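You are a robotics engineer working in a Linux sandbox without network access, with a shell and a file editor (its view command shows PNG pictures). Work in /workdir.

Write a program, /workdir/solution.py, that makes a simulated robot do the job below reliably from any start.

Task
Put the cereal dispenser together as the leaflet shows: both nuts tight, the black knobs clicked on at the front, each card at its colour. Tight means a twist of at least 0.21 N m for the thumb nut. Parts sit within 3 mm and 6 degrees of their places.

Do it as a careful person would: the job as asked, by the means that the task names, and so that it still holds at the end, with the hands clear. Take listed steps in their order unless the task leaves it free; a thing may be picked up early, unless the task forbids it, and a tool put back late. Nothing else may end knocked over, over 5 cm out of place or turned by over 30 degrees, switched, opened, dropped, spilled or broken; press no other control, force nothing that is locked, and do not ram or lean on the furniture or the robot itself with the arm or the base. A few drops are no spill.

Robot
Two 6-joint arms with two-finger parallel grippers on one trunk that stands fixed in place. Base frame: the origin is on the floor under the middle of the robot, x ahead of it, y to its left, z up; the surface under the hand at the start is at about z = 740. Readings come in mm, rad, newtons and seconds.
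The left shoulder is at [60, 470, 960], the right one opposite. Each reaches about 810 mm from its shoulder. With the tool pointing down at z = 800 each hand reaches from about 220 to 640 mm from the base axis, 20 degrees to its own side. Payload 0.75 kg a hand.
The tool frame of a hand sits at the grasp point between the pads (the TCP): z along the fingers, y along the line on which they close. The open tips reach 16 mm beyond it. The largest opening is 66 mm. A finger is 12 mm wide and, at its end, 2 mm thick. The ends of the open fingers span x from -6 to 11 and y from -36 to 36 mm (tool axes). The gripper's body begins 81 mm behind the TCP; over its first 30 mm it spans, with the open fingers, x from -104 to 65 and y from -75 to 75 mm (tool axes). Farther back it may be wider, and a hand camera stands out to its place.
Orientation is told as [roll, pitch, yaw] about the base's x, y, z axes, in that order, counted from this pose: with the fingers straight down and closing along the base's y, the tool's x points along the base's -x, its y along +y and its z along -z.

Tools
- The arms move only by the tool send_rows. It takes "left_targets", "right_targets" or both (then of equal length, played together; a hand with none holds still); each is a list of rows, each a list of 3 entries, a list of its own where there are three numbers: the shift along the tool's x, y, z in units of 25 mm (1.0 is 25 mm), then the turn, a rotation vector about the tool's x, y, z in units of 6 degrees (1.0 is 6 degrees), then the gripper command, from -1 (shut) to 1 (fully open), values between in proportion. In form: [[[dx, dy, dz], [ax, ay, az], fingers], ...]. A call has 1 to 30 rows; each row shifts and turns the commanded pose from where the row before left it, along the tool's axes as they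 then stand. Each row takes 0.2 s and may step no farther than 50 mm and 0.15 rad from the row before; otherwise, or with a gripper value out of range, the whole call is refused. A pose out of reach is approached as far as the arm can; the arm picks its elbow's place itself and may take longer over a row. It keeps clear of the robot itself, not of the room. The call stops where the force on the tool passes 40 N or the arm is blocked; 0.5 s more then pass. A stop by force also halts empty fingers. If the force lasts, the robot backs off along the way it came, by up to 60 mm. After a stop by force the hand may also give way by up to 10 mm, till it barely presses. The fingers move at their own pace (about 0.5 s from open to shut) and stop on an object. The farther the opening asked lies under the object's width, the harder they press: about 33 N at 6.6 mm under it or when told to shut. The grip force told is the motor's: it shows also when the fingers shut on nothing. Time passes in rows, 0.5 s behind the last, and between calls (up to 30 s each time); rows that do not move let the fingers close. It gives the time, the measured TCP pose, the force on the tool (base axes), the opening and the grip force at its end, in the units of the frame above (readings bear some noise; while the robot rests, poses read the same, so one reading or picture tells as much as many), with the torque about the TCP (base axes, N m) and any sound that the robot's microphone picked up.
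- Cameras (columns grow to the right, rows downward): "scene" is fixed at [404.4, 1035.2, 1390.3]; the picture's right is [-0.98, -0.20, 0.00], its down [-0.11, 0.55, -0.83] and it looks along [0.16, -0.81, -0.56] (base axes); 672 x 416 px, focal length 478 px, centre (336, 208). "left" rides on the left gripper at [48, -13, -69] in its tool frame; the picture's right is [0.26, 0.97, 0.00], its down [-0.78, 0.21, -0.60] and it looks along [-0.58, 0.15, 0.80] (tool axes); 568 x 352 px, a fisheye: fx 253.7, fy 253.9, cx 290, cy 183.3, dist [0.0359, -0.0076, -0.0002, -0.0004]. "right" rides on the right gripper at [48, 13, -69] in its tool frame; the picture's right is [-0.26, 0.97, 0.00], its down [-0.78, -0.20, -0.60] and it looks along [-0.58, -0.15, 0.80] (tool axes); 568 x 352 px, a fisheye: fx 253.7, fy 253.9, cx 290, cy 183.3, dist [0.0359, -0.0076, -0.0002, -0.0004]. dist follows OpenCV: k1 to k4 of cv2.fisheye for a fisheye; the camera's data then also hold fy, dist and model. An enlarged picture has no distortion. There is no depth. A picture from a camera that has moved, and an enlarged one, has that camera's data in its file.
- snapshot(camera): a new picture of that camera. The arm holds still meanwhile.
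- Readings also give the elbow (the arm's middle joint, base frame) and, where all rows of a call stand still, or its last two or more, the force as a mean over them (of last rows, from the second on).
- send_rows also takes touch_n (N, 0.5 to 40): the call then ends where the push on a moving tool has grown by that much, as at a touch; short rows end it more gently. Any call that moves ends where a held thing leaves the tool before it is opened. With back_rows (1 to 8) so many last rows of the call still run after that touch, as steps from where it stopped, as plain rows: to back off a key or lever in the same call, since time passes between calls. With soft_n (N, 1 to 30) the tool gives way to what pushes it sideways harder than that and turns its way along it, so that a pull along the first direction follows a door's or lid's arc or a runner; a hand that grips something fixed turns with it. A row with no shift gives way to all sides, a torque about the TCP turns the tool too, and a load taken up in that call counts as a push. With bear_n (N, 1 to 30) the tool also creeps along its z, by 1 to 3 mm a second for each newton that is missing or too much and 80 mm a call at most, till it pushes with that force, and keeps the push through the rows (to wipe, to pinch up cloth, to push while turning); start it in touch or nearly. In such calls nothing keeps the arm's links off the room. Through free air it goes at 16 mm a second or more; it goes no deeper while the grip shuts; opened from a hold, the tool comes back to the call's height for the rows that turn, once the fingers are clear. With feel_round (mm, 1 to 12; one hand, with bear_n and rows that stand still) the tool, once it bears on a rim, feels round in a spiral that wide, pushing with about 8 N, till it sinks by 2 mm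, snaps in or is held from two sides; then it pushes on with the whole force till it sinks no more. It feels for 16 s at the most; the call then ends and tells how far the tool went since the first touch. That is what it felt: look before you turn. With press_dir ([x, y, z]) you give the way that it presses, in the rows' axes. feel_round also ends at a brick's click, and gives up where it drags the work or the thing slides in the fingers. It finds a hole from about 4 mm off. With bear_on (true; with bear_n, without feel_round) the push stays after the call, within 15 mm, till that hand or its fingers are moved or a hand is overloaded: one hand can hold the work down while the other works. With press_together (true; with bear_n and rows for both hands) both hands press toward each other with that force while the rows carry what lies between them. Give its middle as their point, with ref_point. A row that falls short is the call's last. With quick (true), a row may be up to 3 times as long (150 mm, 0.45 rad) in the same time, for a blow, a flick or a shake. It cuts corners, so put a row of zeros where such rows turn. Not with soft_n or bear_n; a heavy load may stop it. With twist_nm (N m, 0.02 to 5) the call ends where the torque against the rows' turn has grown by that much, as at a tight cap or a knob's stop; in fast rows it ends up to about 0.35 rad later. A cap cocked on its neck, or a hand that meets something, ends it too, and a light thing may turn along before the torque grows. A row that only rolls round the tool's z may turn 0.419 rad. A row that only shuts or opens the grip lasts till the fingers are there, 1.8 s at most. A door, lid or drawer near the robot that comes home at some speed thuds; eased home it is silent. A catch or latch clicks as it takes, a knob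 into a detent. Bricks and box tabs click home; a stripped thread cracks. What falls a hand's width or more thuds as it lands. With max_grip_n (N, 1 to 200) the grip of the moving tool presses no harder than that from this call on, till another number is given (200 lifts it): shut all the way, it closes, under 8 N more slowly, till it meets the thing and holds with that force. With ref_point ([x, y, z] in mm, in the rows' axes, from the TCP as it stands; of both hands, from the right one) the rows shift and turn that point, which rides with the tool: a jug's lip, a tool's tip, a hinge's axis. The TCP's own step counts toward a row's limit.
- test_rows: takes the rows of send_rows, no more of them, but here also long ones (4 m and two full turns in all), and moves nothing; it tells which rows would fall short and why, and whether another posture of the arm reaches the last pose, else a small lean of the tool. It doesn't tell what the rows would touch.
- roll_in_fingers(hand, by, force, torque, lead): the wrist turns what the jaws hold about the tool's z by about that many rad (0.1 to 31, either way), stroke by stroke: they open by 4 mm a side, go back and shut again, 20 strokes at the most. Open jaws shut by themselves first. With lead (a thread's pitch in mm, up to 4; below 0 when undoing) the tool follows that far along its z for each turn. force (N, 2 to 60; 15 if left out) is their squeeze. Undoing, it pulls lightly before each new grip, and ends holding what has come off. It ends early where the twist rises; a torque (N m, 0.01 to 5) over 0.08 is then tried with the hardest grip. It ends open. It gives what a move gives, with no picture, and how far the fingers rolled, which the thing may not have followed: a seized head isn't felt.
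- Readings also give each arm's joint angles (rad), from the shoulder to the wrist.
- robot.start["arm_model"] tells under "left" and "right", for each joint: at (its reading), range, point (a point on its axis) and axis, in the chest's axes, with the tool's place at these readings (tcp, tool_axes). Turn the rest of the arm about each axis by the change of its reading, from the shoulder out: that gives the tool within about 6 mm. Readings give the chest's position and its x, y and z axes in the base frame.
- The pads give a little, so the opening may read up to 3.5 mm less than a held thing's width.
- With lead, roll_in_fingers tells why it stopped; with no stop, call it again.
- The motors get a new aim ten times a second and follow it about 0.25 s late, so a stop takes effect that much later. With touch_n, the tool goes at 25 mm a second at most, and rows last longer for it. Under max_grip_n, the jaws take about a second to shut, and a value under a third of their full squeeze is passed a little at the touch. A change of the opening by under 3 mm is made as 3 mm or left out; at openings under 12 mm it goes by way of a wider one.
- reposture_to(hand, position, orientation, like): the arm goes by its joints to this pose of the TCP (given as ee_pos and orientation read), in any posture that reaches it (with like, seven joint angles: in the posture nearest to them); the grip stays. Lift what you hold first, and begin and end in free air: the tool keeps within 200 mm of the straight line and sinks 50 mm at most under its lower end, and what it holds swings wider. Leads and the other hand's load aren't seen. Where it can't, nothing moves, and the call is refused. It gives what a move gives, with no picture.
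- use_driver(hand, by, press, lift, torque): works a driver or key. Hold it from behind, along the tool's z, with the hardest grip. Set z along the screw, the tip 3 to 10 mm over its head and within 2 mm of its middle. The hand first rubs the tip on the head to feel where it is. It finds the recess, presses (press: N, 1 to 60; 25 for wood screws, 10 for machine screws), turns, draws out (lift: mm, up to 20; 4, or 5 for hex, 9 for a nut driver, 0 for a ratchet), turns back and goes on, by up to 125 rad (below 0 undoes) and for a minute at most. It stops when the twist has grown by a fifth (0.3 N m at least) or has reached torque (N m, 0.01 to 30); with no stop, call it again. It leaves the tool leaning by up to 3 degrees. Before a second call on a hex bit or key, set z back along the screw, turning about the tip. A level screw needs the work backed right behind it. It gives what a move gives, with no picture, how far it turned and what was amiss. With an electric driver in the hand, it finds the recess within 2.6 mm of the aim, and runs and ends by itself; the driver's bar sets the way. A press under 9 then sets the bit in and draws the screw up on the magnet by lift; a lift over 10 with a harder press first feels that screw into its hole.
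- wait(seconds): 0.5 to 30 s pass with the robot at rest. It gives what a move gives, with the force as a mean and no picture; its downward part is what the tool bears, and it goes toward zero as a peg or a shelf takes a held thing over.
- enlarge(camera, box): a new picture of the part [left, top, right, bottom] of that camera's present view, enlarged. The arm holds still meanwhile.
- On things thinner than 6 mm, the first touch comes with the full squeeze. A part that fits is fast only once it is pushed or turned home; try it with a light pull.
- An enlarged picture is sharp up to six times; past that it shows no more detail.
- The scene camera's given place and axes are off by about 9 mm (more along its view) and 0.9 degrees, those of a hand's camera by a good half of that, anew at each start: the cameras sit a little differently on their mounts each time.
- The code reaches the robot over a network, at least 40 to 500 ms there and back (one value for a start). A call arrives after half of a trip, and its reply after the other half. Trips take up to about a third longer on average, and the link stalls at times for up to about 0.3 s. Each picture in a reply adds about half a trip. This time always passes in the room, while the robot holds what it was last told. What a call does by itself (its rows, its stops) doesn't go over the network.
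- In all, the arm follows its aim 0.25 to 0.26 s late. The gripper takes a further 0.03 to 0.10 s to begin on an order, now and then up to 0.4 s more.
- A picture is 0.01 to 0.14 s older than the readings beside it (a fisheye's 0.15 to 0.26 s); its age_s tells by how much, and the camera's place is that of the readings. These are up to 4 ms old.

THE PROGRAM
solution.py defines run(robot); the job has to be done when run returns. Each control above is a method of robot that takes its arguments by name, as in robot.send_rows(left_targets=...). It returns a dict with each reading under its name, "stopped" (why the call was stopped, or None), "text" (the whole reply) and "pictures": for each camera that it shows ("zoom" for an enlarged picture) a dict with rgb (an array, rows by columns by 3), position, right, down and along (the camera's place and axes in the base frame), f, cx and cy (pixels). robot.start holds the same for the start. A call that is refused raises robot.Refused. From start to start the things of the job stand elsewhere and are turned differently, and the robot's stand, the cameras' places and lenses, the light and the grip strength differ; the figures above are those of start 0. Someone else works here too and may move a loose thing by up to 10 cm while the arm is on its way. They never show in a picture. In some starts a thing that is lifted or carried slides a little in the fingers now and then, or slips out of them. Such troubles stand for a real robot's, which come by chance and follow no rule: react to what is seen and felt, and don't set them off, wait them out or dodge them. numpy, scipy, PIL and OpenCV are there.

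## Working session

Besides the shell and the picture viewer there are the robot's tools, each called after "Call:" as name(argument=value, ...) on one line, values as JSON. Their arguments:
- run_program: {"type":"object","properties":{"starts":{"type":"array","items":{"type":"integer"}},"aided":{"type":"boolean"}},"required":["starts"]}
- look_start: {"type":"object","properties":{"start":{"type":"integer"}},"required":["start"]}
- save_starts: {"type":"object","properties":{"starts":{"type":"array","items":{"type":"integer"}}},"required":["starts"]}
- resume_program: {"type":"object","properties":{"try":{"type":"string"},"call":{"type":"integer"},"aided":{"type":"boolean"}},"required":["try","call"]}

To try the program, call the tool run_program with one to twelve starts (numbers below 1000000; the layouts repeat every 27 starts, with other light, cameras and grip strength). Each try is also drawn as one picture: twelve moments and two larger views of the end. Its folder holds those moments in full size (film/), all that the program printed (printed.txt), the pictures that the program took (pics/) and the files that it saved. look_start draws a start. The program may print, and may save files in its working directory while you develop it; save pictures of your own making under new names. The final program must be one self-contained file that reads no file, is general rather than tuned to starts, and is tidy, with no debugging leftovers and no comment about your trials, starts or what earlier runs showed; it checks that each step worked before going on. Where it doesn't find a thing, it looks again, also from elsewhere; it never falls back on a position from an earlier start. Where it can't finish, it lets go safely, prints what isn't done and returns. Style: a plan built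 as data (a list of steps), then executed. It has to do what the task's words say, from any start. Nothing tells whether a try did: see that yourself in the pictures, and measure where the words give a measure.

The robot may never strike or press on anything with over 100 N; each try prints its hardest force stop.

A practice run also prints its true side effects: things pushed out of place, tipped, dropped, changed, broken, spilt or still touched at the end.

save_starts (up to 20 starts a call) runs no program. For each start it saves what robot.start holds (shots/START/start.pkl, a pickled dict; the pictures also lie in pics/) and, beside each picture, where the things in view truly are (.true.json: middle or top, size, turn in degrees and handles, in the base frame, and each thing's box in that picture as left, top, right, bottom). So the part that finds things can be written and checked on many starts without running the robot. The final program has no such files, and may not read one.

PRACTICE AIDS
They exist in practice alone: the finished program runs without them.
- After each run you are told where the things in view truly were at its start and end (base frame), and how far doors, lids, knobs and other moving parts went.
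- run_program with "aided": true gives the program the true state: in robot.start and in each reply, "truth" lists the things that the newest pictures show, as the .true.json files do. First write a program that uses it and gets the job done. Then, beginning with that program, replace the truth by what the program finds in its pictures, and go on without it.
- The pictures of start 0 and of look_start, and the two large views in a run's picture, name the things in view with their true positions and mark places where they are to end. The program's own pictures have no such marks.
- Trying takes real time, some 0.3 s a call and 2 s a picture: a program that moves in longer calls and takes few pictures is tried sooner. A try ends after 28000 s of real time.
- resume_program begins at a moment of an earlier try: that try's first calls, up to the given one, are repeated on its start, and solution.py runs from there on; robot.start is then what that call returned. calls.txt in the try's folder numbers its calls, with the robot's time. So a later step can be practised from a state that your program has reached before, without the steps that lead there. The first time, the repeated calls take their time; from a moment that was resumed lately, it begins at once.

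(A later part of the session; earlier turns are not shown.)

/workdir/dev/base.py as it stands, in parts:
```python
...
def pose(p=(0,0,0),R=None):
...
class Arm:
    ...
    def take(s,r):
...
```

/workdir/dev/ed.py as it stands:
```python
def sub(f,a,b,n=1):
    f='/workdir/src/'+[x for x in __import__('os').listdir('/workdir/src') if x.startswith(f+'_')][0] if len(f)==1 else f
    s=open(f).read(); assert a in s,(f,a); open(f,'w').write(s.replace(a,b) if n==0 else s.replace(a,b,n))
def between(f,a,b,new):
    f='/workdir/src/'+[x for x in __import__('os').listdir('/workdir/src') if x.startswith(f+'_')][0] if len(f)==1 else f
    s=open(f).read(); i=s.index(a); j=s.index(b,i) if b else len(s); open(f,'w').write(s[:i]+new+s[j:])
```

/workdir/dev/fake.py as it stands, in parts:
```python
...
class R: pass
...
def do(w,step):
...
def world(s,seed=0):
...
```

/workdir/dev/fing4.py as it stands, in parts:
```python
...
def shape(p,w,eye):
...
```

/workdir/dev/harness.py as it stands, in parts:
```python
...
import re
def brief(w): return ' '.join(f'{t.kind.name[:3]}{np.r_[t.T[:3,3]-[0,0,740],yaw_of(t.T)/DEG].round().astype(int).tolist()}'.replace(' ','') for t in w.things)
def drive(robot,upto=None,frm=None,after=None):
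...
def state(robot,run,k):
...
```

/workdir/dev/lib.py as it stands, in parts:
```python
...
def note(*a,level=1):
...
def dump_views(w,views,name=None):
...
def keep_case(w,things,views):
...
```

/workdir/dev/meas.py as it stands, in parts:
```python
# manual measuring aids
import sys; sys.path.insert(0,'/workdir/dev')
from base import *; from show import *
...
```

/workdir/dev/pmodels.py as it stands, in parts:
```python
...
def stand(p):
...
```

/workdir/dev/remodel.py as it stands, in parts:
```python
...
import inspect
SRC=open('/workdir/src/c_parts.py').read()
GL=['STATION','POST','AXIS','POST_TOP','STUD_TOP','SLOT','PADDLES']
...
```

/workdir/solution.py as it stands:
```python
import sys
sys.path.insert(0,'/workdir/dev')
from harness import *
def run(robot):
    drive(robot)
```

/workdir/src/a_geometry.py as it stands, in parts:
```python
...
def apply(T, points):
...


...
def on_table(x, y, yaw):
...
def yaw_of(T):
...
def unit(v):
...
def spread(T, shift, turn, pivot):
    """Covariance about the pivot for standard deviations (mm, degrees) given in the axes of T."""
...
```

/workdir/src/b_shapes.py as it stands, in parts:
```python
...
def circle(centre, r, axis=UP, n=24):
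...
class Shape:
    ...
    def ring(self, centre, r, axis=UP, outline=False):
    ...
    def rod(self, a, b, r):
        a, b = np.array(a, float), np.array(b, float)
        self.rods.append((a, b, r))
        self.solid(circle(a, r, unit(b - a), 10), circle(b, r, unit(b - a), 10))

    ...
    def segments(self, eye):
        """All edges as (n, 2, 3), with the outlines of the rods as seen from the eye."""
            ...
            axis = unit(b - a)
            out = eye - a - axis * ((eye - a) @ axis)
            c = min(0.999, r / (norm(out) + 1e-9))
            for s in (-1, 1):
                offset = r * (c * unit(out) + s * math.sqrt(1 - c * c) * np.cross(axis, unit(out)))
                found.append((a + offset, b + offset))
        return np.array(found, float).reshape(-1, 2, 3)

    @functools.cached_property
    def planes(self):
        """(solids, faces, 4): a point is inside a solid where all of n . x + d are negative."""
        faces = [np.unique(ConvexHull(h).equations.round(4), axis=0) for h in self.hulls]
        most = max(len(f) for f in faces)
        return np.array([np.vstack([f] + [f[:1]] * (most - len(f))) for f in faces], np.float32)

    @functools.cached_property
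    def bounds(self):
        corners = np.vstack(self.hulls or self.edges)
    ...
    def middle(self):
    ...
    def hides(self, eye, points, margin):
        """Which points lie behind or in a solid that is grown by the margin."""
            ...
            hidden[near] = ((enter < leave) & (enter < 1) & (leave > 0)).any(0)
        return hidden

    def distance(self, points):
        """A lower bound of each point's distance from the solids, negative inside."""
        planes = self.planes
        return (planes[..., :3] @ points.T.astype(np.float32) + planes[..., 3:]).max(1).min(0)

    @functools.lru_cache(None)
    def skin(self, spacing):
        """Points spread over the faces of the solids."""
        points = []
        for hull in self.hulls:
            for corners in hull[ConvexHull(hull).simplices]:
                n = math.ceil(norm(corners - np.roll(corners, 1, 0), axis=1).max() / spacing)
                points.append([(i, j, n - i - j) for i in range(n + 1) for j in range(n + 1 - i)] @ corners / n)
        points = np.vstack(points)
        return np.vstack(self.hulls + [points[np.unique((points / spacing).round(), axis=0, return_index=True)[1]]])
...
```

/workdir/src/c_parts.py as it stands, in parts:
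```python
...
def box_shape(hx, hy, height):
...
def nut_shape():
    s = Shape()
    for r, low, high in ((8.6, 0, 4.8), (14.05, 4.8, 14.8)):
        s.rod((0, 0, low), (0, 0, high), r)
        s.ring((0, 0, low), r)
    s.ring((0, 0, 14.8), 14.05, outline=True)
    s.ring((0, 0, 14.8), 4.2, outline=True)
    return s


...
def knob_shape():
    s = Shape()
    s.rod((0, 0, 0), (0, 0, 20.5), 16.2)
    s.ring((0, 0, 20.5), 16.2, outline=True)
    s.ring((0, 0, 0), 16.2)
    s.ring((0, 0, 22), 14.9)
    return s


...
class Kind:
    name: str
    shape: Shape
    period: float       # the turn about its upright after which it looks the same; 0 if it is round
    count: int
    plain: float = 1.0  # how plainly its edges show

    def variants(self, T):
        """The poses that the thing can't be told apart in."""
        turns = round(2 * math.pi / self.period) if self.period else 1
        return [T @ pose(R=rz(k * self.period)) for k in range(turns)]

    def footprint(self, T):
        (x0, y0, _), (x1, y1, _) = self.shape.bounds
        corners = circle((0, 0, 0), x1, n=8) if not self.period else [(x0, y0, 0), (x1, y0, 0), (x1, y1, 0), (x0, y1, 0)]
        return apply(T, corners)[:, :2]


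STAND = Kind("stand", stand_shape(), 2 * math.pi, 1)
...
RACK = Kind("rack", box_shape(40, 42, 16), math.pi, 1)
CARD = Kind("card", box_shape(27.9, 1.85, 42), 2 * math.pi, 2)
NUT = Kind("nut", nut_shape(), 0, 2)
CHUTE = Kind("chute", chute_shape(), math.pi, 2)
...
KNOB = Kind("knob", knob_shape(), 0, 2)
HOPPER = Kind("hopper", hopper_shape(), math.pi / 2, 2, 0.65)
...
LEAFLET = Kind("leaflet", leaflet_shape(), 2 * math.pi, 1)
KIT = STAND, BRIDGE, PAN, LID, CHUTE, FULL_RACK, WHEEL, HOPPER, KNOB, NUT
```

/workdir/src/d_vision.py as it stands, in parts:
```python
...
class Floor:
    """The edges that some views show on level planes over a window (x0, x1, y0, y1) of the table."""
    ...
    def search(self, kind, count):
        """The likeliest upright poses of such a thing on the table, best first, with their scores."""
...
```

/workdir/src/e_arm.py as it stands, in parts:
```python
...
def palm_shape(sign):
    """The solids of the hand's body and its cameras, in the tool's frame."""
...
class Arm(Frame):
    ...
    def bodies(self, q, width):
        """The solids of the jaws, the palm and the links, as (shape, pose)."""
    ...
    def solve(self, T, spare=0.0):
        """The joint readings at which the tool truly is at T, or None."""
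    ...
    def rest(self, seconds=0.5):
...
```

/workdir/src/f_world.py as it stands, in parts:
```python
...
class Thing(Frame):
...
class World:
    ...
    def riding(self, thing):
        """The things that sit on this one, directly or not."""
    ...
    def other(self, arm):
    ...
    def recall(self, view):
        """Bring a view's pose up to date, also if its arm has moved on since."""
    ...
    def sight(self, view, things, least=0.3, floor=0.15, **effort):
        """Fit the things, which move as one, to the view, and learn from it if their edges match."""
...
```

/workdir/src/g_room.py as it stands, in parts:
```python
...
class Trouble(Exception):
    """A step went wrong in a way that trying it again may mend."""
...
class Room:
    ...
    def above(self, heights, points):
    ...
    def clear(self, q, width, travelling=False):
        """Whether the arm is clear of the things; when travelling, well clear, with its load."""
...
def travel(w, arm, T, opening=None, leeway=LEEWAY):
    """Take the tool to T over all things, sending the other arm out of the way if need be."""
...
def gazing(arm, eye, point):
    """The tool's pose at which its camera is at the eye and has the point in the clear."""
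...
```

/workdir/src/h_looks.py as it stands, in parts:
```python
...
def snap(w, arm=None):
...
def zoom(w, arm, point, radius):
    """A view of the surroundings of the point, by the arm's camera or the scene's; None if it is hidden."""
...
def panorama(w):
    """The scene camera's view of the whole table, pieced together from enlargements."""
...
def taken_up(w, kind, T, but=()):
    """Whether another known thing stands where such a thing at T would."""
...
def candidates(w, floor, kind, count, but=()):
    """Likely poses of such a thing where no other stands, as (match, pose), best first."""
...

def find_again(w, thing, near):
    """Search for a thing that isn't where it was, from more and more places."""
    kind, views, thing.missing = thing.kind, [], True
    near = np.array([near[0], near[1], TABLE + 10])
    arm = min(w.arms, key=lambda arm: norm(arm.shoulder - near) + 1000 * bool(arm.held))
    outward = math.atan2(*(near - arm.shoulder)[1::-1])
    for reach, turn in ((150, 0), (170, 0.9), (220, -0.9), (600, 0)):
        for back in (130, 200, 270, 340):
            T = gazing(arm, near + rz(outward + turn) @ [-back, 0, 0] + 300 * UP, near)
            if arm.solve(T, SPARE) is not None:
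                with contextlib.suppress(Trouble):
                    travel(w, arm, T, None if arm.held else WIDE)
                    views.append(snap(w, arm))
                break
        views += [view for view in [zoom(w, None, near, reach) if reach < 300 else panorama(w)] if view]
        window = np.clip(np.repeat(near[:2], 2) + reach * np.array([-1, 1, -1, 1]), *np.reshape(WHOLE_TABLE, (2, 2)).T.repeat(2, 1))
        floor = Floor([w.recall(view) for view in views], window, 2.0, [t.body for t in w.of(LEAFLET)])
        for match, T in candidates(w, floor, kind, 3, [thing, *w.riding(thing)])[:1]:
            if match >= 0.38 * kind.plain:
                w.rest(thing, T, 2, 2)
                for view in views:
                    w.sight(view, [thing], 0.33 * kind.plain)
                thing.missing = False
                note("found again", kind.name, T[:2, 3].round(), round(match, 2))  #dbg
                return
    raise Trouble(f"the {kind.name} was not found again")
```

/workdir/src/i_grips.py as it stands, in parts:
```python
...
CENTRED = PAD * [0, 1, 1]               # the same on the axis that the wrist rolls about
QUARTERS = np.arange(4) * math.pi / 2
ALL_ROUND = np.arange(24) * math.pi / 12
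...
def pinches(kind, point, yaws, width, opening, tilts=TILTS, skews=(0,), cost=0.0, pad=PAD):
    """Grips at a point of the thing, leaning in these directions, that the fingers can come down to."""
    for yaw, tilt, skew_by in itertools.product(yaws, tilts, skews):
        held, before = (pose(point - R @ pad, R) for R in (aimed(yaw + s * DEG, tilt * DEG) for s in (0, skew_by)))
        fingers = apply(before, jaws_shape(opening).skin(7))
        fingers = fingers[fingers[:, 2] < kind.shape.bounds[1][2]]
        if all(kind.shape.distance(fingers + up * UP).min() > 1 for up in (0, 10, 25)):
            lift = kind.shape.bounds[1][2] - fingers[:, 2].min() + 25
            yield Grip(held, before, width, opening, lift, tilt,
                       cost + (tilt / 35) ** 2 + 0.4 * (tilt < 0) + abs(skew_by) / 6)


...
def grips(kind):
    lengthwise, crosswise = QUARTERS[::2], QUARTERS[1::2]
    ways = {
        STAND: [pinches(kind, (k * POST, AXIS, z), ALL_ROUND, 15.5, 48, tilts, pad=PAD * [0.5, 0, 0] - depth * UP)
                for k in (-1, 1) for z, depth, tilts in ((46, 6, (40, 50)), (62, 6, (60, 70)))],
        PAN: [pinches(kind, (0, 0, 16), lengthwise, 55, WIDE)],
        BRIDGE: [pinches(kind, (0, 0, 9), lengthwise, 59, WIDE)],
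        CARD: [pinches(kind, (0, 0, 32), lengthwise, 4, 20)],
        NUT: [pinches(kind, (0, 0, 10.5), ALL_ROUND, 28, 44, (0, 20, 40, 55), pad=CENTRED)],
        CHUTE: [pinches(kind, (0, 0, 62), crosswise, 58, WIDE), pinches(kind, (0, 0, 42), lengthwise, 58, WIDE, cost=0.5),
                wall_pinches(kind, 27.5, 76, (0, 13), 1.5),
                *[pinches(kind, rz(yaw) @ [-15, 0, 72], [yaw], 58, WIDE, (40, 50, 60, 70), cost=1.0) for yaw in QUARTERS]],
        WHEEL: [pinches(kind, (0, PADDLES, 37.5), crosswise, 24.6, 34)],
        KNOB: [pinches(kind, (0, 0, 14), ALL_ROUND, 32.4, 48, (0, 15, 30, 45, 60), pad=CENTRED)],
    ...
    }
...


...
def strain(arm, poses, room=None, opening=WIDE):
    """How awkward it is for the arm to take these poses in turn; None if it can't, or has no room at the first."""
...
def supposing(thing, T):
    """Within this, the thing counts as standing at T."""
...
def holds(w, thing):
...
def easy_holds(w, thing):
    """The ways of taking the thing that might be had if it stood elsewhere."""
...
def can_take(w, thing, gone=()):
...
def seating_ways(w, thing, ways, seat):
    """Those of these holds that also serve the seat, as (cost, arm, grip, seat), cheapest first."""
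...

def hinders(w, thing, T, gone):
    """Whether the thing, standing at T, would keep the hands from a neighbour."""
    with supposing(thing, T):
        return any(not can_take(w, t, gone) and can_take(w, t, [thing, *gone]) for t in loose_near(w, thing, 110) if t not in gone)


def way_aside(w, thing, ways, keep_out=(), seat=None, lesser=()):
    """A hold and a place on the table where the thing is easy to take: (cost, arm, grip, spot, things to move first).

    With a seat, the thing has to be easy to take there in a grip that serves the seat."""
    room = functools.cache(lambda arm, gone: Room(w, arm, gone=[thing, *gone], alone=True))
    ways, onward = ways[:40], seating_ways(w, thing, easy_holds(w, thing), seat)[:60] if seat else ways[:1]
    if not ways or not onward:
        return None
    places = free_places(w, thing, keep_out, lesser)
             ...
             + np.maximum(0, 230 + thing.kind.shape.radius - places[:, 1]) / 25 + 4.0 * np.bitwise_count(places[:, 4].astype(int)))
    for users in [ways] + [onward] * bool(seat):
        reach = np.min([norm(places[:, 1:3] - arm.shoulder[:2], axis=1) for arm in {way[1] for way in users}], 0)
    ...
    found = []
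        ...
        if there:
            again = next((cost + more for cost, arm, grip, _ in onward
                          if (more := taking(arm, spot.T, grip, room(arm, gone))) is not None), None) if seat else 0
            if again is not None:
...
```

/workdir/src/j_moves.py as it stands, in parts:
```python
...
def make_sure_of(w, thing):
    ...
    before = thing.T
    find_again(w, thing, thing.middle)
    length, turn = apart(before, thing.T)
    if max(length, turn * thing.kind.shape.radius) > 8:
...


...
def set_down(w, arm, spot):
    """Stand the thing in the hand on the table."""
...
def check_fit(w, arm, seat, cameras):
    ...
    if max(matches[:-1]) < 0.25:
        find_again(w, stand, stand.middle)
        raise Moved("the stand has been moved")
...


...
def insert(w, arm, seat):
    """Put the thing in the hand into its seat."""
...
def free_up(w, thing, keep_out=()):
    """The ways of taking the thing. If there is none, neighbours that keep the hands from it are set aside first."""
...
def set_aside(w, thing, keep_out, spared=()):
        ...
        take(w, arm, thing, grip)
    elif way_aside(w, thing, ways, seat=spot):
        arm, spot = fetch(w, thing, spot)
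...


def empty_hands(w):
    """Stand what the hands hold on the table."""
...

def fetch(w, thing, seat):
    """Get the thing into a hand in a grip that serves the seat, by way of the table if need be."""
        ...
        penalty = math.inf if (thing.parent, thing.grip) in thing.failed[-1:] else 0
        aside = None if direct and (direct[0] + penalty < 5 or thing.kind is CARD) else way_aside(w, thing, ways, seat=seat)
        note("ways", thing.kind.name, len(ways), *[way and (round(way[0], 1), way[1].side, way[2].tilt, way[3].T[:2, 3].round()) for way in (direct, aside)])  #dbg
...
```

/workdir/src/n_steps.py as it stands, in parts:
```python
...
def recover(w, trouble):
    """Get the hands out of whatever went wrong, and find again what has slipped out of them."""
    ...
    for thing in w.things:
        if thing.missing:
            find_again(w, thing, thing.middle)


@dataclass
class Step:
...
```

```bash
cd /workdir && cat > /tmp/g.py <<'E'
import sys; sys.path.insert(0,'/workdir/dev')
from fake import *
w=world(0,100)
lib.note=lambda *a,level=1: a[0] in('aside','free up') and print(*a)
try:
    do(w,PLAN[1]); w.cards=dict(zip((-1,1),w.of(CARD)))
    for step in PLAN[2:]:
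        if step.action is not match_cards: do(w,step)
except Trouble as e: print(e)
print(' '.join(f'{t.kind.name[:3]}{np.r_[t.T[:3,3]-[0,0,740],yaw_of(t.T)/DEG].round().astype(int).tolist()}'.replace(' ','') for t in w.things))
t=[t for t in w.of(WHEEL) if not t.done][0]
print([ (x.kind.name,can_take(w,t,[x])) for x in w.things if x is not t and gap(x.footprint,t.footprint)<200], can_take(w,t,[x for x in w.things if x is not t]))
E
SEED=1 python3 /tmp/g.py
```

```text
aside bridge (np.float64(1.7), 'left', 0, array([432., 532.]), [], True)
aside pan (np.float64(3.6), 'left', 0, array([384., 604.]), [], True)
aside hopper (np.float64(2.8), 'right', 30, array([ 588., -248.]), [], True)
aside chute (np.float64(2.4), 'right', 0, array([ 312., -224.]), [], True)
aside wheel (np.float64(6.5), 'right', 20, array([ 576., -116.]), [], True)
free up wheel []
the wheel is out of reach
sta[432,0,0,-89] pan[452,0,7,-89] bri[452,0,105,91] chu[451,58,93,-89] whe[442,58,128,-89] hop[617,315,0,-171] lid[596,457,0,24] chu[453,-58,93,-89] whe[576,-116,0,-30] hop[588,-248,0,135] lid[740,-230,0,95] nut[450,125,124,-89] kno[480,453,0,130] nut[454,-125,124,-89] rac[415,-285,0,-95] kno[534,-318,0,-33] lea[688,454,0,-90] car[377,57,8,-89] car[379,-59,8,-89]
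[('stand', False), ('pan', False), ('bridge', True), ('chute', False), ('wheel', False), ('chute', False), ('hopper', False), ('lid', False), ('nut', False), ('rack', False), ('knob', False), ('card', False)] True
```

```bash
cd /workdir && python3 - <<'E'
import sys; sys.path.insert(0,'dev')
from ed import *
between('i','def hinders(','def way_aside(','''def hinders(w, thing, T, gone):
    """Whether the thing, standing at T, would keep the hands from a neighbour, or the built dispenser from it."""
    built = Thing(BUILT)
    built.local = on_table(*HOME) @ pose((0, AXIS, 0))
    with supposing(thing, T):
        w.things.append(built)
        shut_in = not can_take(w, thing, [*w.of(STAND), *gone])
        w.things.remove(built)
        return shut_in or any(not can_take(w, t, gone) and can_take(w, t, [thing, *gone])
                              for t in loose_near(w, thing, 110) if t not in gone)


''')
sub('c','KIT = STAND','BUILT = Kind("dispenser", box_shape(141, 40, 200), math.pi, 1)\nKIT = STAND')
E
cat > dev/fall <<'E'
#!/bin/bash
# usage: fall SEED...
cd /workdir
for s in "$@"; do (SEED=$s python3 dev/fake.py 0 1 2 3 4 5 6 7 8 9 10 11 12 13 > /tmp/f1.txt 2>&1 & SEED=$s python3 dev/fake.py 14 15 16 17 18 19 20 21 22 23 24 25 26 > /tmp/f2.txt 2>&1; wait); echo seed $s ok $(cat /tmp/f1.txt /tmp/f2.txt | grep -c "^[0-9]* ok"); cat /tmp/f1.txt /tmp/f2.txt | grep -v "^[0-9]* ok" | cut -c1-200; done
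E
chmod +x dev/fall; dev/fall 1 2 3
```

```text
seed 1 ok 27
seed 2 ok 27
seed 3 ok 27
```

```bash
cd /workdir && grep -n "find_again" src/*.py | cut -c1-140; python3 - <<'E'
import sys; sys.path.insert(0,'dev')
from ed import *
sub('b','''    @functools.cached_property
    def planes(self):''','''    def moved(self, T):
        """The same shape posed at T, to be searched by the edges that show from above."""
        s, eye = Shape(self.clear), np.array([1.0, 1.0, 5000.0])
        s.edges, s.hulls = list(apply(T, self.edges)), [apply(T, hull) for hull in self.hulls]
        s.rods = [(*apply(T, (a, b)), r) for a, b, r in self.rods]
        ends = s.segments(eye)
        ways = ends[:, 1] - ends[:, 0]
        s.outline = list(ends[(np.abs(ways[:, 2]) < 0.6 * norm(ways, axis=1)) & ~s.hides(eye, ends.mean(1), -1.0)])
        return s

    @functools.cached_property
    def planes(self):''')
sub('c','''    plain: float = 1.0  # how plainly its edges show
''','''    plain: float = 1.0  # how plainly its edges show
    after: object = None        # of a toppled thing: its kind when it is turned one step toward upright,
    step: np.ndarray = None     # and that kind's frame in this one's

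    def toppled(self, R, period=2 * math.pi):
        """The kind of the same thing as it rests after falling over by R."""
        low, high = self.shape.moved(pose(R=R)).bounds
        step = pose(-np.r_[(low + high)[:2] / 2, low[2]], R)
        return replace(self, shape=self.shape.moved(step), period=period, after=self, step=step)
''')
sub('c','''    s.ring((0, 0, 14.8), 4.2, outline=True)
''','''    s.ring((0, 0, 14.8), 4.2, outline=True)
    s.ring((0, 0, 0), 4.2)
''')
sub('c','''    s.ring((0, 0, 22), 14.9)
''','''    s.ring((0, 0, 22), 14.9)
    s.ring((0, 0, 0), 6.5)
''')
sub('b','circle(a, r, unit(b - a), 10), circle(b, r, unit(b - a), 10)','circle(a, r, unit(b - a), 12), circle(b, r, unit(b - a), 12)')
open('src/c_parts.py','a').write('''NUT_ON_RIM, KNOB_ON_RIM = (kind.toppled(rx(90 * DEG)) for kind in (NUT, KNOB))
TOPPLED = (NUT_ON_RIM, KNOB_ON_RIM, NUT_ON_RIM.toppled(rx(90 * DEG), 0), KNOB_ON_RIM.toppled(rx(90 * DEG), 0),
           CHUTE.toppled(rx(90 * DEG)), CHUTE.toppled(rx(90 * DEG) @ rz(90 * DEG)), HOPPER.toppled(rx(71.5 * DEG)))


def postures(kind):
    """The kinds of one thing in all ways that it may come to rest."""
    return [other for other in (*KIT, *TOPPLED) if other.name == kind.name and kind is not RACK] or [kind]
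''')
sub('i','''    ways = {
        STAND:''','''    if kind.after:
        return righting_grips(kind)
    ways = {
        STAND:''')
sub('i','''@functools.lru_cache(None)
def grips(kind):''','''def righting_grips(kind):
    """Grips on a toppled part with which it can also be set down, turned one step toward upright."""
    points, width, opening = {
        "nut": ([(0, -2.4, 14)] if kind.period else [(0, 0, 10.5)], 28, 44),
        "knob": ([(0, -2, 17)] if kind.period else [(0, 0, 12)], 32.4, 48),
        "chute": ([(0, -12, 43)], 58, WIDE),
        "hopper": (apply(kind.step, [(-46.5, -20, 89), (46.5, -20, 89)]), 3, 24),
    }[kind.name]
    tilts = -50, -40, -30, 30, 40, 50, 60
    return [grip for point in points for grip in pinches(kind, point, QUARTERS[1::2], width, opening, tilts, pad=CENTRED)
            if (inv(kind.step) @ grip.pose)[2, 2] < -0.6]


@functools.lru_cache(None)
def grips(kind):''')
sub('i',"for up in (0, 10, 25)):","for up in (0, 10, 25, 40, 55)):")
between('h','def find_again(',None,'''def gaze_at(w, point, turn):
    """Take a hand to where it looks down on the point from about this side. Gives that hand, or None."""
    for arm in sorted(w.arms, key=lambda arm: norm(arm.shoulder - point) + 1000 * bool(arm.held)):
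        outward = math.atan2(*(point - arm.shoulder)[1::-1])
        poses = (gazing(arm, point + rz(outward + turn) @ [-back, 0, 0] + 300 * UP, point) for back in (130, 200, 270, 340))
        for T in [T for T in poses if arm.solve(T, SPARE) is not None][:1]:
            with contextlib.suppress(Trouble):
                travel(w, arm, T, None if arm.held else WIDE)
                return arm
    return None


def around(point, reach):
    """The window of the table within this reach of the point."""
    return np.clip(np.repeat(point[:2], 2) + reach * np.array([-1, 1, -1, 1]), *np.reshape(WHOLE_TABLE, (2, 2)).T.repeat(2, 1))


def posture(w, thing, views, point):
    """How the thing rests near the point, as close views tell: (match, kind, pose)."""
    radius, options = thing.kind.shape.radius, []
    floor = Floor(views, around(point, 1.5 * radius + 15), 1.0 if radius < 40 else 2.0)
    for kind in postures(thing.kind):
        for (_, T), turn in itertools.product(floor.search(kind, 2), QUARTERS if kind.after and kind.period else [0]):
            T = T @ pose(R=rz(turn))
            cov = spread(T, (4, 4, 0.7), (0.5, 0.5, 250 / radius * bool(kind.period)), T[:3, 3])
            found = fit(views, [(kind.shape, T)], T[:3, 3], cov, w.bodies([thing]), most=400, starts=16)
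            if not taken_up(w, kind, found.move @ T, [thing]):
                options.append(((found.match - 0.2 * kind.plain) * math.sqrt(found.count), found.match, kind, found.move @ T))
    options.sort(key=lambda option: -option[0])
    note("posture", *[f"{postures(o[2]).index(o[2])}:{o[0]:.1f}/{o[1]:.2f}@{o[3][:2, 3].round()}{yaw_of(o[3]) / DEG:.0f}" for o in options[:6]])  #dbg
    return options[0][1:] if options else (0.0, thing.kind, thing.T)


def find_again(w, thing, fallen=False):
    """Search for a thing that isn't where it was, from more and more places. One that has fallen may lie toppled."""
    kinds, views, thing.missing = postures(thing.kind) if fallen else [thing.kind], [], True
    near, plain = np.r_[thing.middle[:2], TABLE + 10], thing.kind.plain
    for reach, turn in ((150, 0), (170, 0.9), (220, -0.9), (600, 0)):
        arm = gaze_at(w, near, turn)
        views += filter(None, [arm and snap(w, arm), zoom(w, None, near, reach) if reach < 300 else panorama(w)])
        floor = Floor([w.recall(view) for view in views], around(near, reach), 2.0, [t.body for t in w.of(LEAFLET)])
        match, kind, T = max(((match, kind, T) for kind in kinds
                              for match, T in candidates(w, floor, kind, 3, [thing, *w.riding(thing)])[:1]),
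                             key=lambda option: option[0], default=(0.0, None, None))
        close = []
        if len(kinds) > 1 and match >= 0.25 * plain:
            point, radius = apply(T, kind.shape.middle), kind.shape.radius + 20
            close = list(filter(None, [zoom(w, gaze_at(w, point, turn / 2 + side), point, radius) for side in (-0.7, 0.7)]
                                + [zoom(w, None, point, radius)]))
            keep_case(w, [thing], close)  #dbg
            match, kind, T = posture(w, thing, [w.recall(view) for view in close], point)
        if match >= 0.38 * plain:
            thing.kind, thing.missing = kind, False
            w.rest(thing, T, 2, 2)
            for view in views + close:
                w.sight(view, [thing], 0.33 * plain)
            note("found again", kind.name, postures(kind).index(kind), T[:2, 3].round(), round(yaw_of(T) / DEG), round(match, 2))  #dbg
            dump_views(w, close or views, "found")  #dbg
            return
    raise Trouble(f"the {thing.kind.name} was not found again")
''')
sub('j','''    find_again(w, thing, thing.middle)
    length''','''    find_again(w, thing)
    length''')
sub('j','find_again(w, stand, stand.middle)','find_again(w, stand)')
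sub('k','find_again(w, stand, stand.middle)','find_again(w, stand)')
sub('j','find_again(w, thing, thing.middle)','find_again(w, thing, fallen=True)')
sub('n','''        if thing.missing:
            find_again(w, thing, thing.middle)
''','''        if thing.missing:
            find_again(w, thing, fallen=True)
    for thing in w.things:
        set_upright(w, thing)
''')
sub('j','def fetch(w, thing, seat):','''def turn_up(w, thing):
    """Take a toppled part, turn it one step toward upright and set it down."""
    empty_hands(w)
    kind, after = thing.kind, thing.kind.after
    turned = {(cost, arm, replace(grip, pose=inv(kind.step) @ grip.pose, lift=after.shape.bounds[1][2] / 2 + 30)): grip
              for cost, arm, grip in free_up(w, thing)}
    thing.kind = after
    way = way_aside(w, thing, list(turned))
    thing.kind = kind
    if not way:
        raise Trouble(f"no grip on the toppled {kind.name} serves to right it")
    _, arm, grip, spot, _ = way
    note("turn up", kind.name, len(turned), round(way[0], 1), arm.side, grip.tilt, spot.T[:2, 3].round())  #dbg
    take(w, arm, thing, next(first for hold, first in turned.items() if hold[2] is grip))
    thing.kind, thing.grip, thing.failed = after, grip, ()
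    w.put(thing, arm, thing.T @ kind.step, 1.0, 2.0)
    set_down(w, arm, spot)


def set_upright(w, thing):
    for _ in range(5):
        if not thing.kind.after:
            return
        turn_up(w, thing)
        find_again(w, thing, fallen=True)
    raise Trouble(f"the {thing.kind.name} keeps toppling")


def fetch(w, thing, seat):''')
E
python3 - <<'E'
import sys; sys.path.insert(0,'/workdir/dev')
from fake import *
for k in KIT[:5]+KIT[6:]+(CARD,): print(k.name,len(grips(k)),end='; ')
print()
for k in TOPPLED: print(k.name,k.shape.bounds,len(k.shape.outline),[(g.tilt,round(math.degrees(math.acos(-(inv(k.step)@g.pose)[2,2])))) for g in grips(k)])
w=world(2)
w.things=[t for t in w.things if t.kind in (STAND,LEAFLET)]
w.rest(w.of(STAND)[0],on_table(*HOME),1,1)
for kind in TOPPLED[:1]+TOPPLED[2:3]+TOPPLED[5:]:
    t=w.rest(Thing(kind),on_table(300,0,0),1,1); print(kind.name)
    for x in (240,280,320,400,500,600,680):
        row=''
        for y in range(0,640,70):
            n=0
            for yaw in np.arange(8)*math.pi/4:
                w.rest(t,on_table(x,-y,yaw),1,1); n+=can_take(w,t)
            row+=f'{n} '
        print(x,row)
    w.things.remove(t)
E
```

```text
src/h_looks.py:315:def find_again(w, thing, near):
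src/j_moves.py:15:    find_again(w, thing, thing.middle)
src/j_moves.py:137:        find_again(w, stand, stand.middle)
src/j_moves.py:252:            find_again(w, thing, thing.middle)
src/k_stand.py:150:        find_again(w, stand, stand.middle)
src/n_steps.py:141:            find_again(w, thing, thing.middle)
stand 192; bridge 20; pan 20; lid 240; chute 424; wheel 20; hopper 616; knob 120; nut 96; card 20; 
nut (array([-14.05,  -7.4 ,   0.  ]), array([14.05,  7.4 , 28.1 ])) 44 [(40, 50), (50, 40), (60, 30), (-50, 40), (-40, 50)]
knob (array([-16.2 , -10.25,   0.  ]), array([16.2 , 10.25, 32.4 ])) 34 [(40, 50), (50, 40), (60, 30), (-50, 40), (-40, 50)]
nut (array([-14.05, -14.05,   0.  ]), array([14.05, 14.05, 14.8 ])) 96 [(40, 50), (50, 40), (60, 30), (-50, 40), (-40, 50)]
knob (array([-16.2, -16.2,   0. ]), array([16.2, 16.2, 20.5])) 96 [(40, 50), (50, 40), (60, 30), (-50, 40), (-40, 50)]
chute (array([-29., -42.,   0.]), array([29., 42., 58.])) 29 [(40, 50), (50, 40), (60, 30), (-50, 40), (-40, 50)]
chute (array([-29., -42.,   0.]), array([29., 42., 58.])) 21 [(40, 50), (50, 40), (60, 30), (-50, 40), (-40, 50)]
hopper (array([-48.  , -59.22,   0.  ]), array([ 48.  ,  59.22, 107.86])) 7 [(30, 42), (40, 32), (50, 22), (60, 12), (-50, 22), (-40, 32), (-30, 42), (30, 42), (40, 32), (50, 22), (60, 12), (-50, 22), (-40, 32), (-30, 42)]
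nut
240 3 3 3 2 3 3 3 3 3 3 
280 4 5 4 4 5 5 5 5 5 5 
320 3 7 4 5 5 6 5 5 6 6 
400 0 0 0 5 8 8 8 7 8 8 
500 0 0 1 3 6 7 8 7 8 6 
600 2 2 2 4 4 4 4 4 4 4 
680 0 0 2 2 2 3 2 2 3 3 
nut
240 3 3 3 2 3 3 3 3 3 3 
280 4 5 4 4 5 5 5 5 5 5 
320 3 7 4 5 5 6 5 5 6 6 
400 0 0 0 5 8 8 8 7 8 8 
500 0 0 0 3 6 7 8 7 8 6 
600 1 2 2 4 4 4 4 4 4 4 
680 0 0 1 2 2 3 2 2 3 3 
chute
240 3 3 3 3 3 3 3 3 3 3 
280 4 5 5 5 5 5 5 5 5 5 
320 5 7 4 5 5 6 7 6 6 6 
400 7 4 3 6 8 8 8 7 8 8 
500 4 2 3 4 6 7 7 6 7 6 
600 2 3 2 4 4 4 5 4 5 4 
680 0 1 2 2 3 3 3 2 3 3 
hopper
240 5 5 5 5 5 5 5 5 5 5 
280 6 6 6 6 6 6 7 7 7 6 
320 5 5 5 6 6 7 7 7 7 7 
400 5 6 7 7 8 8 7 7 8 8 
500 5 5 6 4 5 7 7 7 7 6 
600 5 4 3 3 4 5 5 5 5 5 
680 2 2 2 4 4 4 4 4 4 4 
```

```bash
cd /workdir && python3 - <<'E'
import sys; sys.path.insert(0,'dev')
from ed import *
between('i','def righting_grips(','@functools.lru_cache(None)\ndef grips','''def toppled_grips(kind):
    points, width, opening = {
        "nut": ([(0, -2.4, 14) if kind.period else (0, 0, 10.5)], 28, 44),
        "knob": ([(0, -2, 17) if kind.period else (0, 0, 12)], 32.4, 48),
        "chute": ([(0, -12, 43)], 58, WIDE),
        "hopper": (apply(kind.step, [(-46.5, -22, 89), (46.5, -22, 89)]), 3, 24),
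    }[kind.name]
    yaws, tilts = QUARTERS[1::2] if kind.period else ALL_ROUND[::3], (0, 20, 30, 40, 50, 60, -20, -30, -40, -50)
    return [grip for point in points for grip in pinches(kind, point, yaws, width, opening, tilts, pad=CENTRED)]


''')
sub('i','return righting_grips(kind)','return toppled_grips(kind)')
sub('i','def way_aside(w, thing, ways, keep_out=(), seat=None, lesser=()):','def way_aside(w, thing, ways, keep_out=(), onward=None, lesser=()):')
sub('i','''    With a seat, the thing has to be easy to take there in a grip that serves the seat."""''','''    If onward holds are given, the thing has to be easy to take there in one of them."""''')
sub('i','''    ways, onward = ways[:40], seating_ways(w, thing, easy_holds(w, thing), seat)[:60] if seat else ways[:1]
    if not ways or not onward:
''','''    ways = ways[:40]
    if not ways or onward == []:
''')
sub('i',"for users in [ways] + [onward] * bool(seat):","for users in filter(None, (ways, onward)):")
sub('i',"for cost, arm, grip, _ in onward","for cost, arm, grip, *_ in onward[:60]")
sub('i',"is not None), None) if seat else 0","is not None), None) if onward else 0")
sub('j',"way_aside(w, thing, ways, seat=spot)","way_toward(w, thing, ways, spot)")
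sub('j',"way_aside(w, thing, ways, seat=seat)","way_toward(w, thing, ways, seat)")
open('src/i_grips.py','a').write('''

def way_toward(w, thing, ways, seat):
    """A way aside to where the thing can be taken in a grip that serves the seat."""
    return way_aside(w, thing, ways, onward=seating_ways(w, thing, easy_holds(w, thing), seat))


def righting(kind, ways):
    """Those holds on a toppled part with which it can be turned a step toward upright: (cost, arm, grip, grip after that)."""
    turned = [(*way, replace(way[2], pose=inv(kind.step) @ way[2].pose, lift=kind.after.shape.middle[2] + 30)) for way in ways]
    return [way for way in turned if way[3].pose[2, 2] < -0.6 and abs(way[3].pose[2, 1]) < 0.1]
''')
between('j','def turn_up(','def fetch(','''def turn_up(w, thing):
    """Turn a toppled part one step toward upright, or else bring it to where that can be done."""
    empty_hands(w)
    kind, ways = thing.kind, free_up(w, thing)
    turns = righting(kind, ways)
    thing.kind = kind.after
    way = way_aside(w, thing, [(cost, arm, turned) for cost, arm, _, turned in turns],
                    onward=righting(kind.after, easy_holds(w, thing)) if kind.after.after else None)
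    thing.kind = kind
    way = way or way_aside(w, thing, ways, onward=righting(kind, easy_holds(w, thing)))
    if not way:
        raise Trouble(f"no grip serves to right the {kind.name}")
    _, arm, grip, spot, _ = way
    first = next((before for *_, before, turned in turns if turned is grip), grip)
    note("turn up", kind.name, len(ways), len(turns), round(way[0], 1), arm.side, grip.tilt, spot.T[:2, 3].round(), first is not grip)  #dbg
    take(w, arm, thing, first)
    if first is not grip:
        thing.kind, thing.grip, thing.failed = kind.after, grip, ()
        w.put(thing, arm, thing.T @ kind.step, 1.0, 2.0)
    set_down(w, arm, spot)


def set_upright(w, thing):
    for _ in range(6):
        if not thing.kind.after:
            return
        turn_up(w, thing)
        find_again(w, thing, fallen=True)
    raise Trouble(f"the {thing.kind.name} keeps toppling")


''')
E
cat > /tmp/g.py <<'E'
import sys; sys.path.insert(0,'/workdir/dev')
from fake import *
lib.find_again=lambda *a,**k:None
L=[]
lib.note=lambda *a,level=1: a[0] in('aside','turn up') and L.append(a[0][0]+str(int(bool(a[-1]))))
rng=np.random.default_rng(0)
for kind in TOPPLED:
    out=[]
    for s in range(0,27,2):
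        w=world(s); base=postures(kind)[0]; t=w.of(base)[s//2%2]; t.kind=kind; L.clear(); p=t.T[:2,3]
        for _ in range(100):
            w.rest(t,on_table(*(p+rng.normal(size=2)*base.shape.radius*.7),rng.uniform(0,7)),1,1)
            if all(gap(t.footprint,x.footprint)>0 for x in w.things if x is not t) and t.T[0,3]>235: break
        try: set_upright(w,t); out.append(''.join(L))
        except Trouble as e: out.append(f'!{"".join(L)}{str(e)[:12]}{t.T[:2,3].round()}')
    print(kind.name,*out,flush=True)
E
time python3 /tmp/g.py
```

```text
nut !t0t0t0t0t0t0the nut keep[396. 460.] !t0t0t0t0t0t0the nut keep[ 456. -404.] !t0t0t0t0t0t0the nut keep[324. 268.] !t0t0t0t0t0t0the nut keep[ 456. -224.] !t0t0t0t0t0t0the nut keep[300. 112.] !t0t0t0t0t0t0the nut keep[ 516. -260.] !t0t0t0t0t0t0the nut keep[264. 124.] t1 !t0t0t0t0t0t0the nut keep[264. 232.] !t0t0t0t0t0t0the nut keep[ 396. -392.] t1 !t0t0t0t0t0t0the nut keep[ 300. -236.] !t0t0t0t0t0t0the nut keep[312.  88.] !a1t0t0t0t0t0t0the nut keep[ 336. -236.]
knob t1 t1 t0t1 t0t1 t1 t1 t0t1 t1 t1 t0t1 t0t1 t0t1 !no grip serv[521. 125.] !t0t0t0t0t0t0the knob kee[ 480. -320.]
nut t1t1 !t0t0t0t0t0t0the nut keep[ 444. -404.] t0t1t1 t0t1t1 !t0t0t0t0t0t0the nut keep[312. 112.] t0t1t1 !t0t0t0t0t0t0the nut keep[264. 124.] t1t1 !t0t1t0t0t0t0the nut keep[408. 592.] !t0t1t0t0t0t0the nut keep[ 432. -428.] t1t1 !t1t0t0t0t0t0the nut keep[ 300. -248.] !t0t0t0t0t0t0the nut keep[312.  88.] !t0t0t0t0t0t0the nut keep[ 516. -308.]
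knob t0t1t1 !t0t0t0t0t0t0the knob kee[ 432. -404.] t0t1t1 !t0t1t0t0t0t0the knob kee[ 456. -224.] !t0t0t0t0t0t0the knob kee[456. 232.] !t0t0t0t0t0t0the knob kee[ 492. -236.] !t0t0t0t0t0t0the knob kee[480. 352.] !t0t0t0t0t0t0the knob kee[ 408. -308.] t0t1t1 t0t1t1 t0t1t1 !t0t0t0t0t0t0the knob kee[ 504. -236.] a1t0t1t1 t0t1t1
chute t1 t1 t0t1 t1 t1 t1 t0t1 !no grip serv[ 725. -256.] !no grip serv[673.  81.] t1 t1 t1 t0t1 t1
chute t1 t0t1 t1 t1 t1 t0t1 t0t1 !no grip serv[ 762. -242.] !no grip serv[689. 127.] t1 t0t1 t0t1 t0t1 t1
hopper a1t1 !no grip serv[ 639. -409.] !no grip serv[634.  35.] t1 t1 !no grip serv[ 603. -316.] t1 !no grip serv[ 661. -304.] t1 t1 t1 !no grip serv[ 683. -279.] t1 !no grip serv[ 668. -315.]
real	3m48.614s
user	3m46.213s
sys	0m1.561s
```

```bash
cd /workdir && python3 - <<'E'
import sys; sys.path.insert(0,'dev')
from ed import *
sub('i',"(0, -2.4, 14)","(0, -3.4, 14)")
sub('i',"""    return [way for way in turned if way[3].pose[2, 2] < -0.6 and abs(way[3].pose[2, 1]) < 0.1]
""","""    palm = np.vstack(palm_shape(1).hulls)
    return [way for way in turned if apply(way[3].pose, palm)[:, 2].min() > 4 and abs(way[3].pose[2, 1]) < 0.1]
""")
sub('i',"""    return [grip for point in points for grip in pinches(kind, point, yaws, width, opening, tilts, pad=CENTRED)]""",
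"""    skews = (0, -12, 12, -24, 24) if width < 5 else (0,)
    return [grip for point in points for grip in pinches(kind, point, yaws, width, opening, tilts, skews, pad=CENTRED)]""")
E
time python3 /tmp/g.py
```

```text
nut t1 t1 t0t1 t0t1 t0t1 t0t1 t1 t1 t1 t0t1 t1 t1 t0t1 a1t1
knob t1 t1 t0t1 t0t1 t1 t1 t0t1 t1 t1 t0t1 t0t1 t0t1 !no grip serv[521. 125.] t0t1
nut t1t1 t0t1t1 t0t1t1 t0t1t1 t0t1t1 t0t1t1 t0t1t1 t1t1 t0t1t1 t0t1t1 t1t1 t1t1 t0t1t1 t0t1t1
knob t0t1t1 t0t1t1 t0t1t1 t0t1t1 t0t1t1 t0t1t1 t0t1t1 t0t1t1 t0t1t1 t0t1t1 t0t1t1 t0t1t1 a1t0t1t1 t0t1t1
chute t1 t1 t0t1 t1 t1 t1 t0t1 !no grip serv[ 725. -256.] !no grip serv[673.  81.] t1 t1 t1 t0t1 t1
chute t1 t0t1 t1 t1 t1 t0t1 t0t1 !no grip serv[ 762. -242.] !no grip serv[689. 127.] t1 t1 t0t1 t1 t1
hopper a1t1 t1 !no grip serv[634.  35.] t1 t1 !no grip serv[ 603. -316.] t1 !no grip serv[ 661. -304.] t1 t1 t1 !no grip serv[ 683. -279.] t1 !no grip serv[ 668. -315.]
real	1m20.613s
user	1m19.907s
sys	0m0.567s
```

```bash
cd /workdir && touch dev/KEEP && cat > dev/droptest.py <<'E'
import sys
sys.path.insert(0,'/workdir/dev')
from harness import *
NM={'nut':'thumb nut','knob':'wheel knob','chute':'cereal chute','hopper':'cereal hopper'}
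def tr(w,arm,kind,p,tag):
    snap(w,arm); T=list(w.robot.truth); snap(w); T+=w.robot.truth
    t=min((t for t in T if t['name']==NM[kind.name]),key=lambda t:norm(np.array(t['centre'][:2])-p),default=None)
    note(tag,kind.name,t and (t['tilt'],t['foot_top_z'],(np.array(t['centre'][:2])-p).round(),t['centre'],t['yaw']))
def run(robot):
    w=state(robot,37,0); rng=np.random.default_rng(w.robot.n)
    for kind in (NUT,KNOB,CHUTE,HOPPER):
      for thing in w.of(kind):
            try:
                ways=holds(w,thing); way=way_aside(w,thing,ways)
                if not way: continue
                _,arm,grip,spot,_=way
                take(w,arm,thing,grip)
                for _ in range(300):
                    a=rng.uniform(*{NUT:(70,125),KNOB:(70,125),CHUTE:(45,70),HOPPER:(50,70)}[kind])*DEG
                    P=pose(spot.T[:3,3]+[0,0,kind.shape.radius+rng.uniform(10,70)],rz(rng.uniform(0,7))@rx(a)@rz(rng.uniform(0,7)))@pose(-kind.shape.middle)
                    q=arm.solve(P@inv(thing.local),SPARE)
                    if q is not None and Room(w,arm).clear(q,66) and strain(arm,[P@inv(thing.local)])<1.5: break
                travel(w,arm,P@inv(thing.local)); p=thing.middle[:2]
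                arm.grip(66); arm.rest(2); tr(w,arm,kind,p,'DROP'); arm.width=0
                raise Trouble('dropped')
            except Trouble as e:
                for k in range(3):
                    try: recover(w,e); break
                    except Trouble as e2: note('TROUBLE',e2); e=e2
                else: w.things.remove(thing)
                tr(w,arm,kind,thing.T[:2,3],'AFTER')
E
cp dev/droptest.py solution.py
```

```text
(no output)
```

Call:
resume_program(try="037_start61", call=44, aided=true)

```text
start 61: the program ran to its end; ended at 1327 s after 682 calls; force stops 0; side effects: none; picture: runs/042_start61/film.png
truly, at the start (base frame, mm): cereal stand middle [486.0, 124.0, 806.0], turned -87.0 degrees; crumb pan middle [284.0, 95.0, 749.0], turned -92.0 degrees; bridge board middle [361.0, 80.0, 746.0], turned -90.0 degrees; cereal chute middle [491.0, 362.0, 782.0], turned 146.0 degrees; paddle wheel middle [341.0, 282.0, 760.0], turned -91.0 degrees; cereal hopper middle [637.0, 115.0, 789.0], turned 12.0 degrees; hopper lid middle [578.0, 478.0, 756.0], turned -90.0 degrees; cereal chute middle [461.0, -115.0, 782.0], turned -94.0 degrees; paddle wheel middle [359.0, -117.0, 760.0], turned -88.0 degrees; cereal hopper middle [564.0, -120.0, 789.0], turned -81.0 degrees; hopper lid middle [529.0, -301.0, 756.0], turned -111.0 degrees; name card middle [369.0, -338.0, 766.0], turned -125.0 degrees; name card middle [408.0, -366.0, 766.0], turned -125.0 degrees; thumb nut middle [251.0, 242.0, 747.0], turned -120.0 degrees; wheel knob middle [397.0, 397.0, 751.0], turned 73.0 degrees; thumb nut middle [250.0, -57.0, 747.0], turned -86.0 degrees
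truly, at the end (base frame, mm):
```

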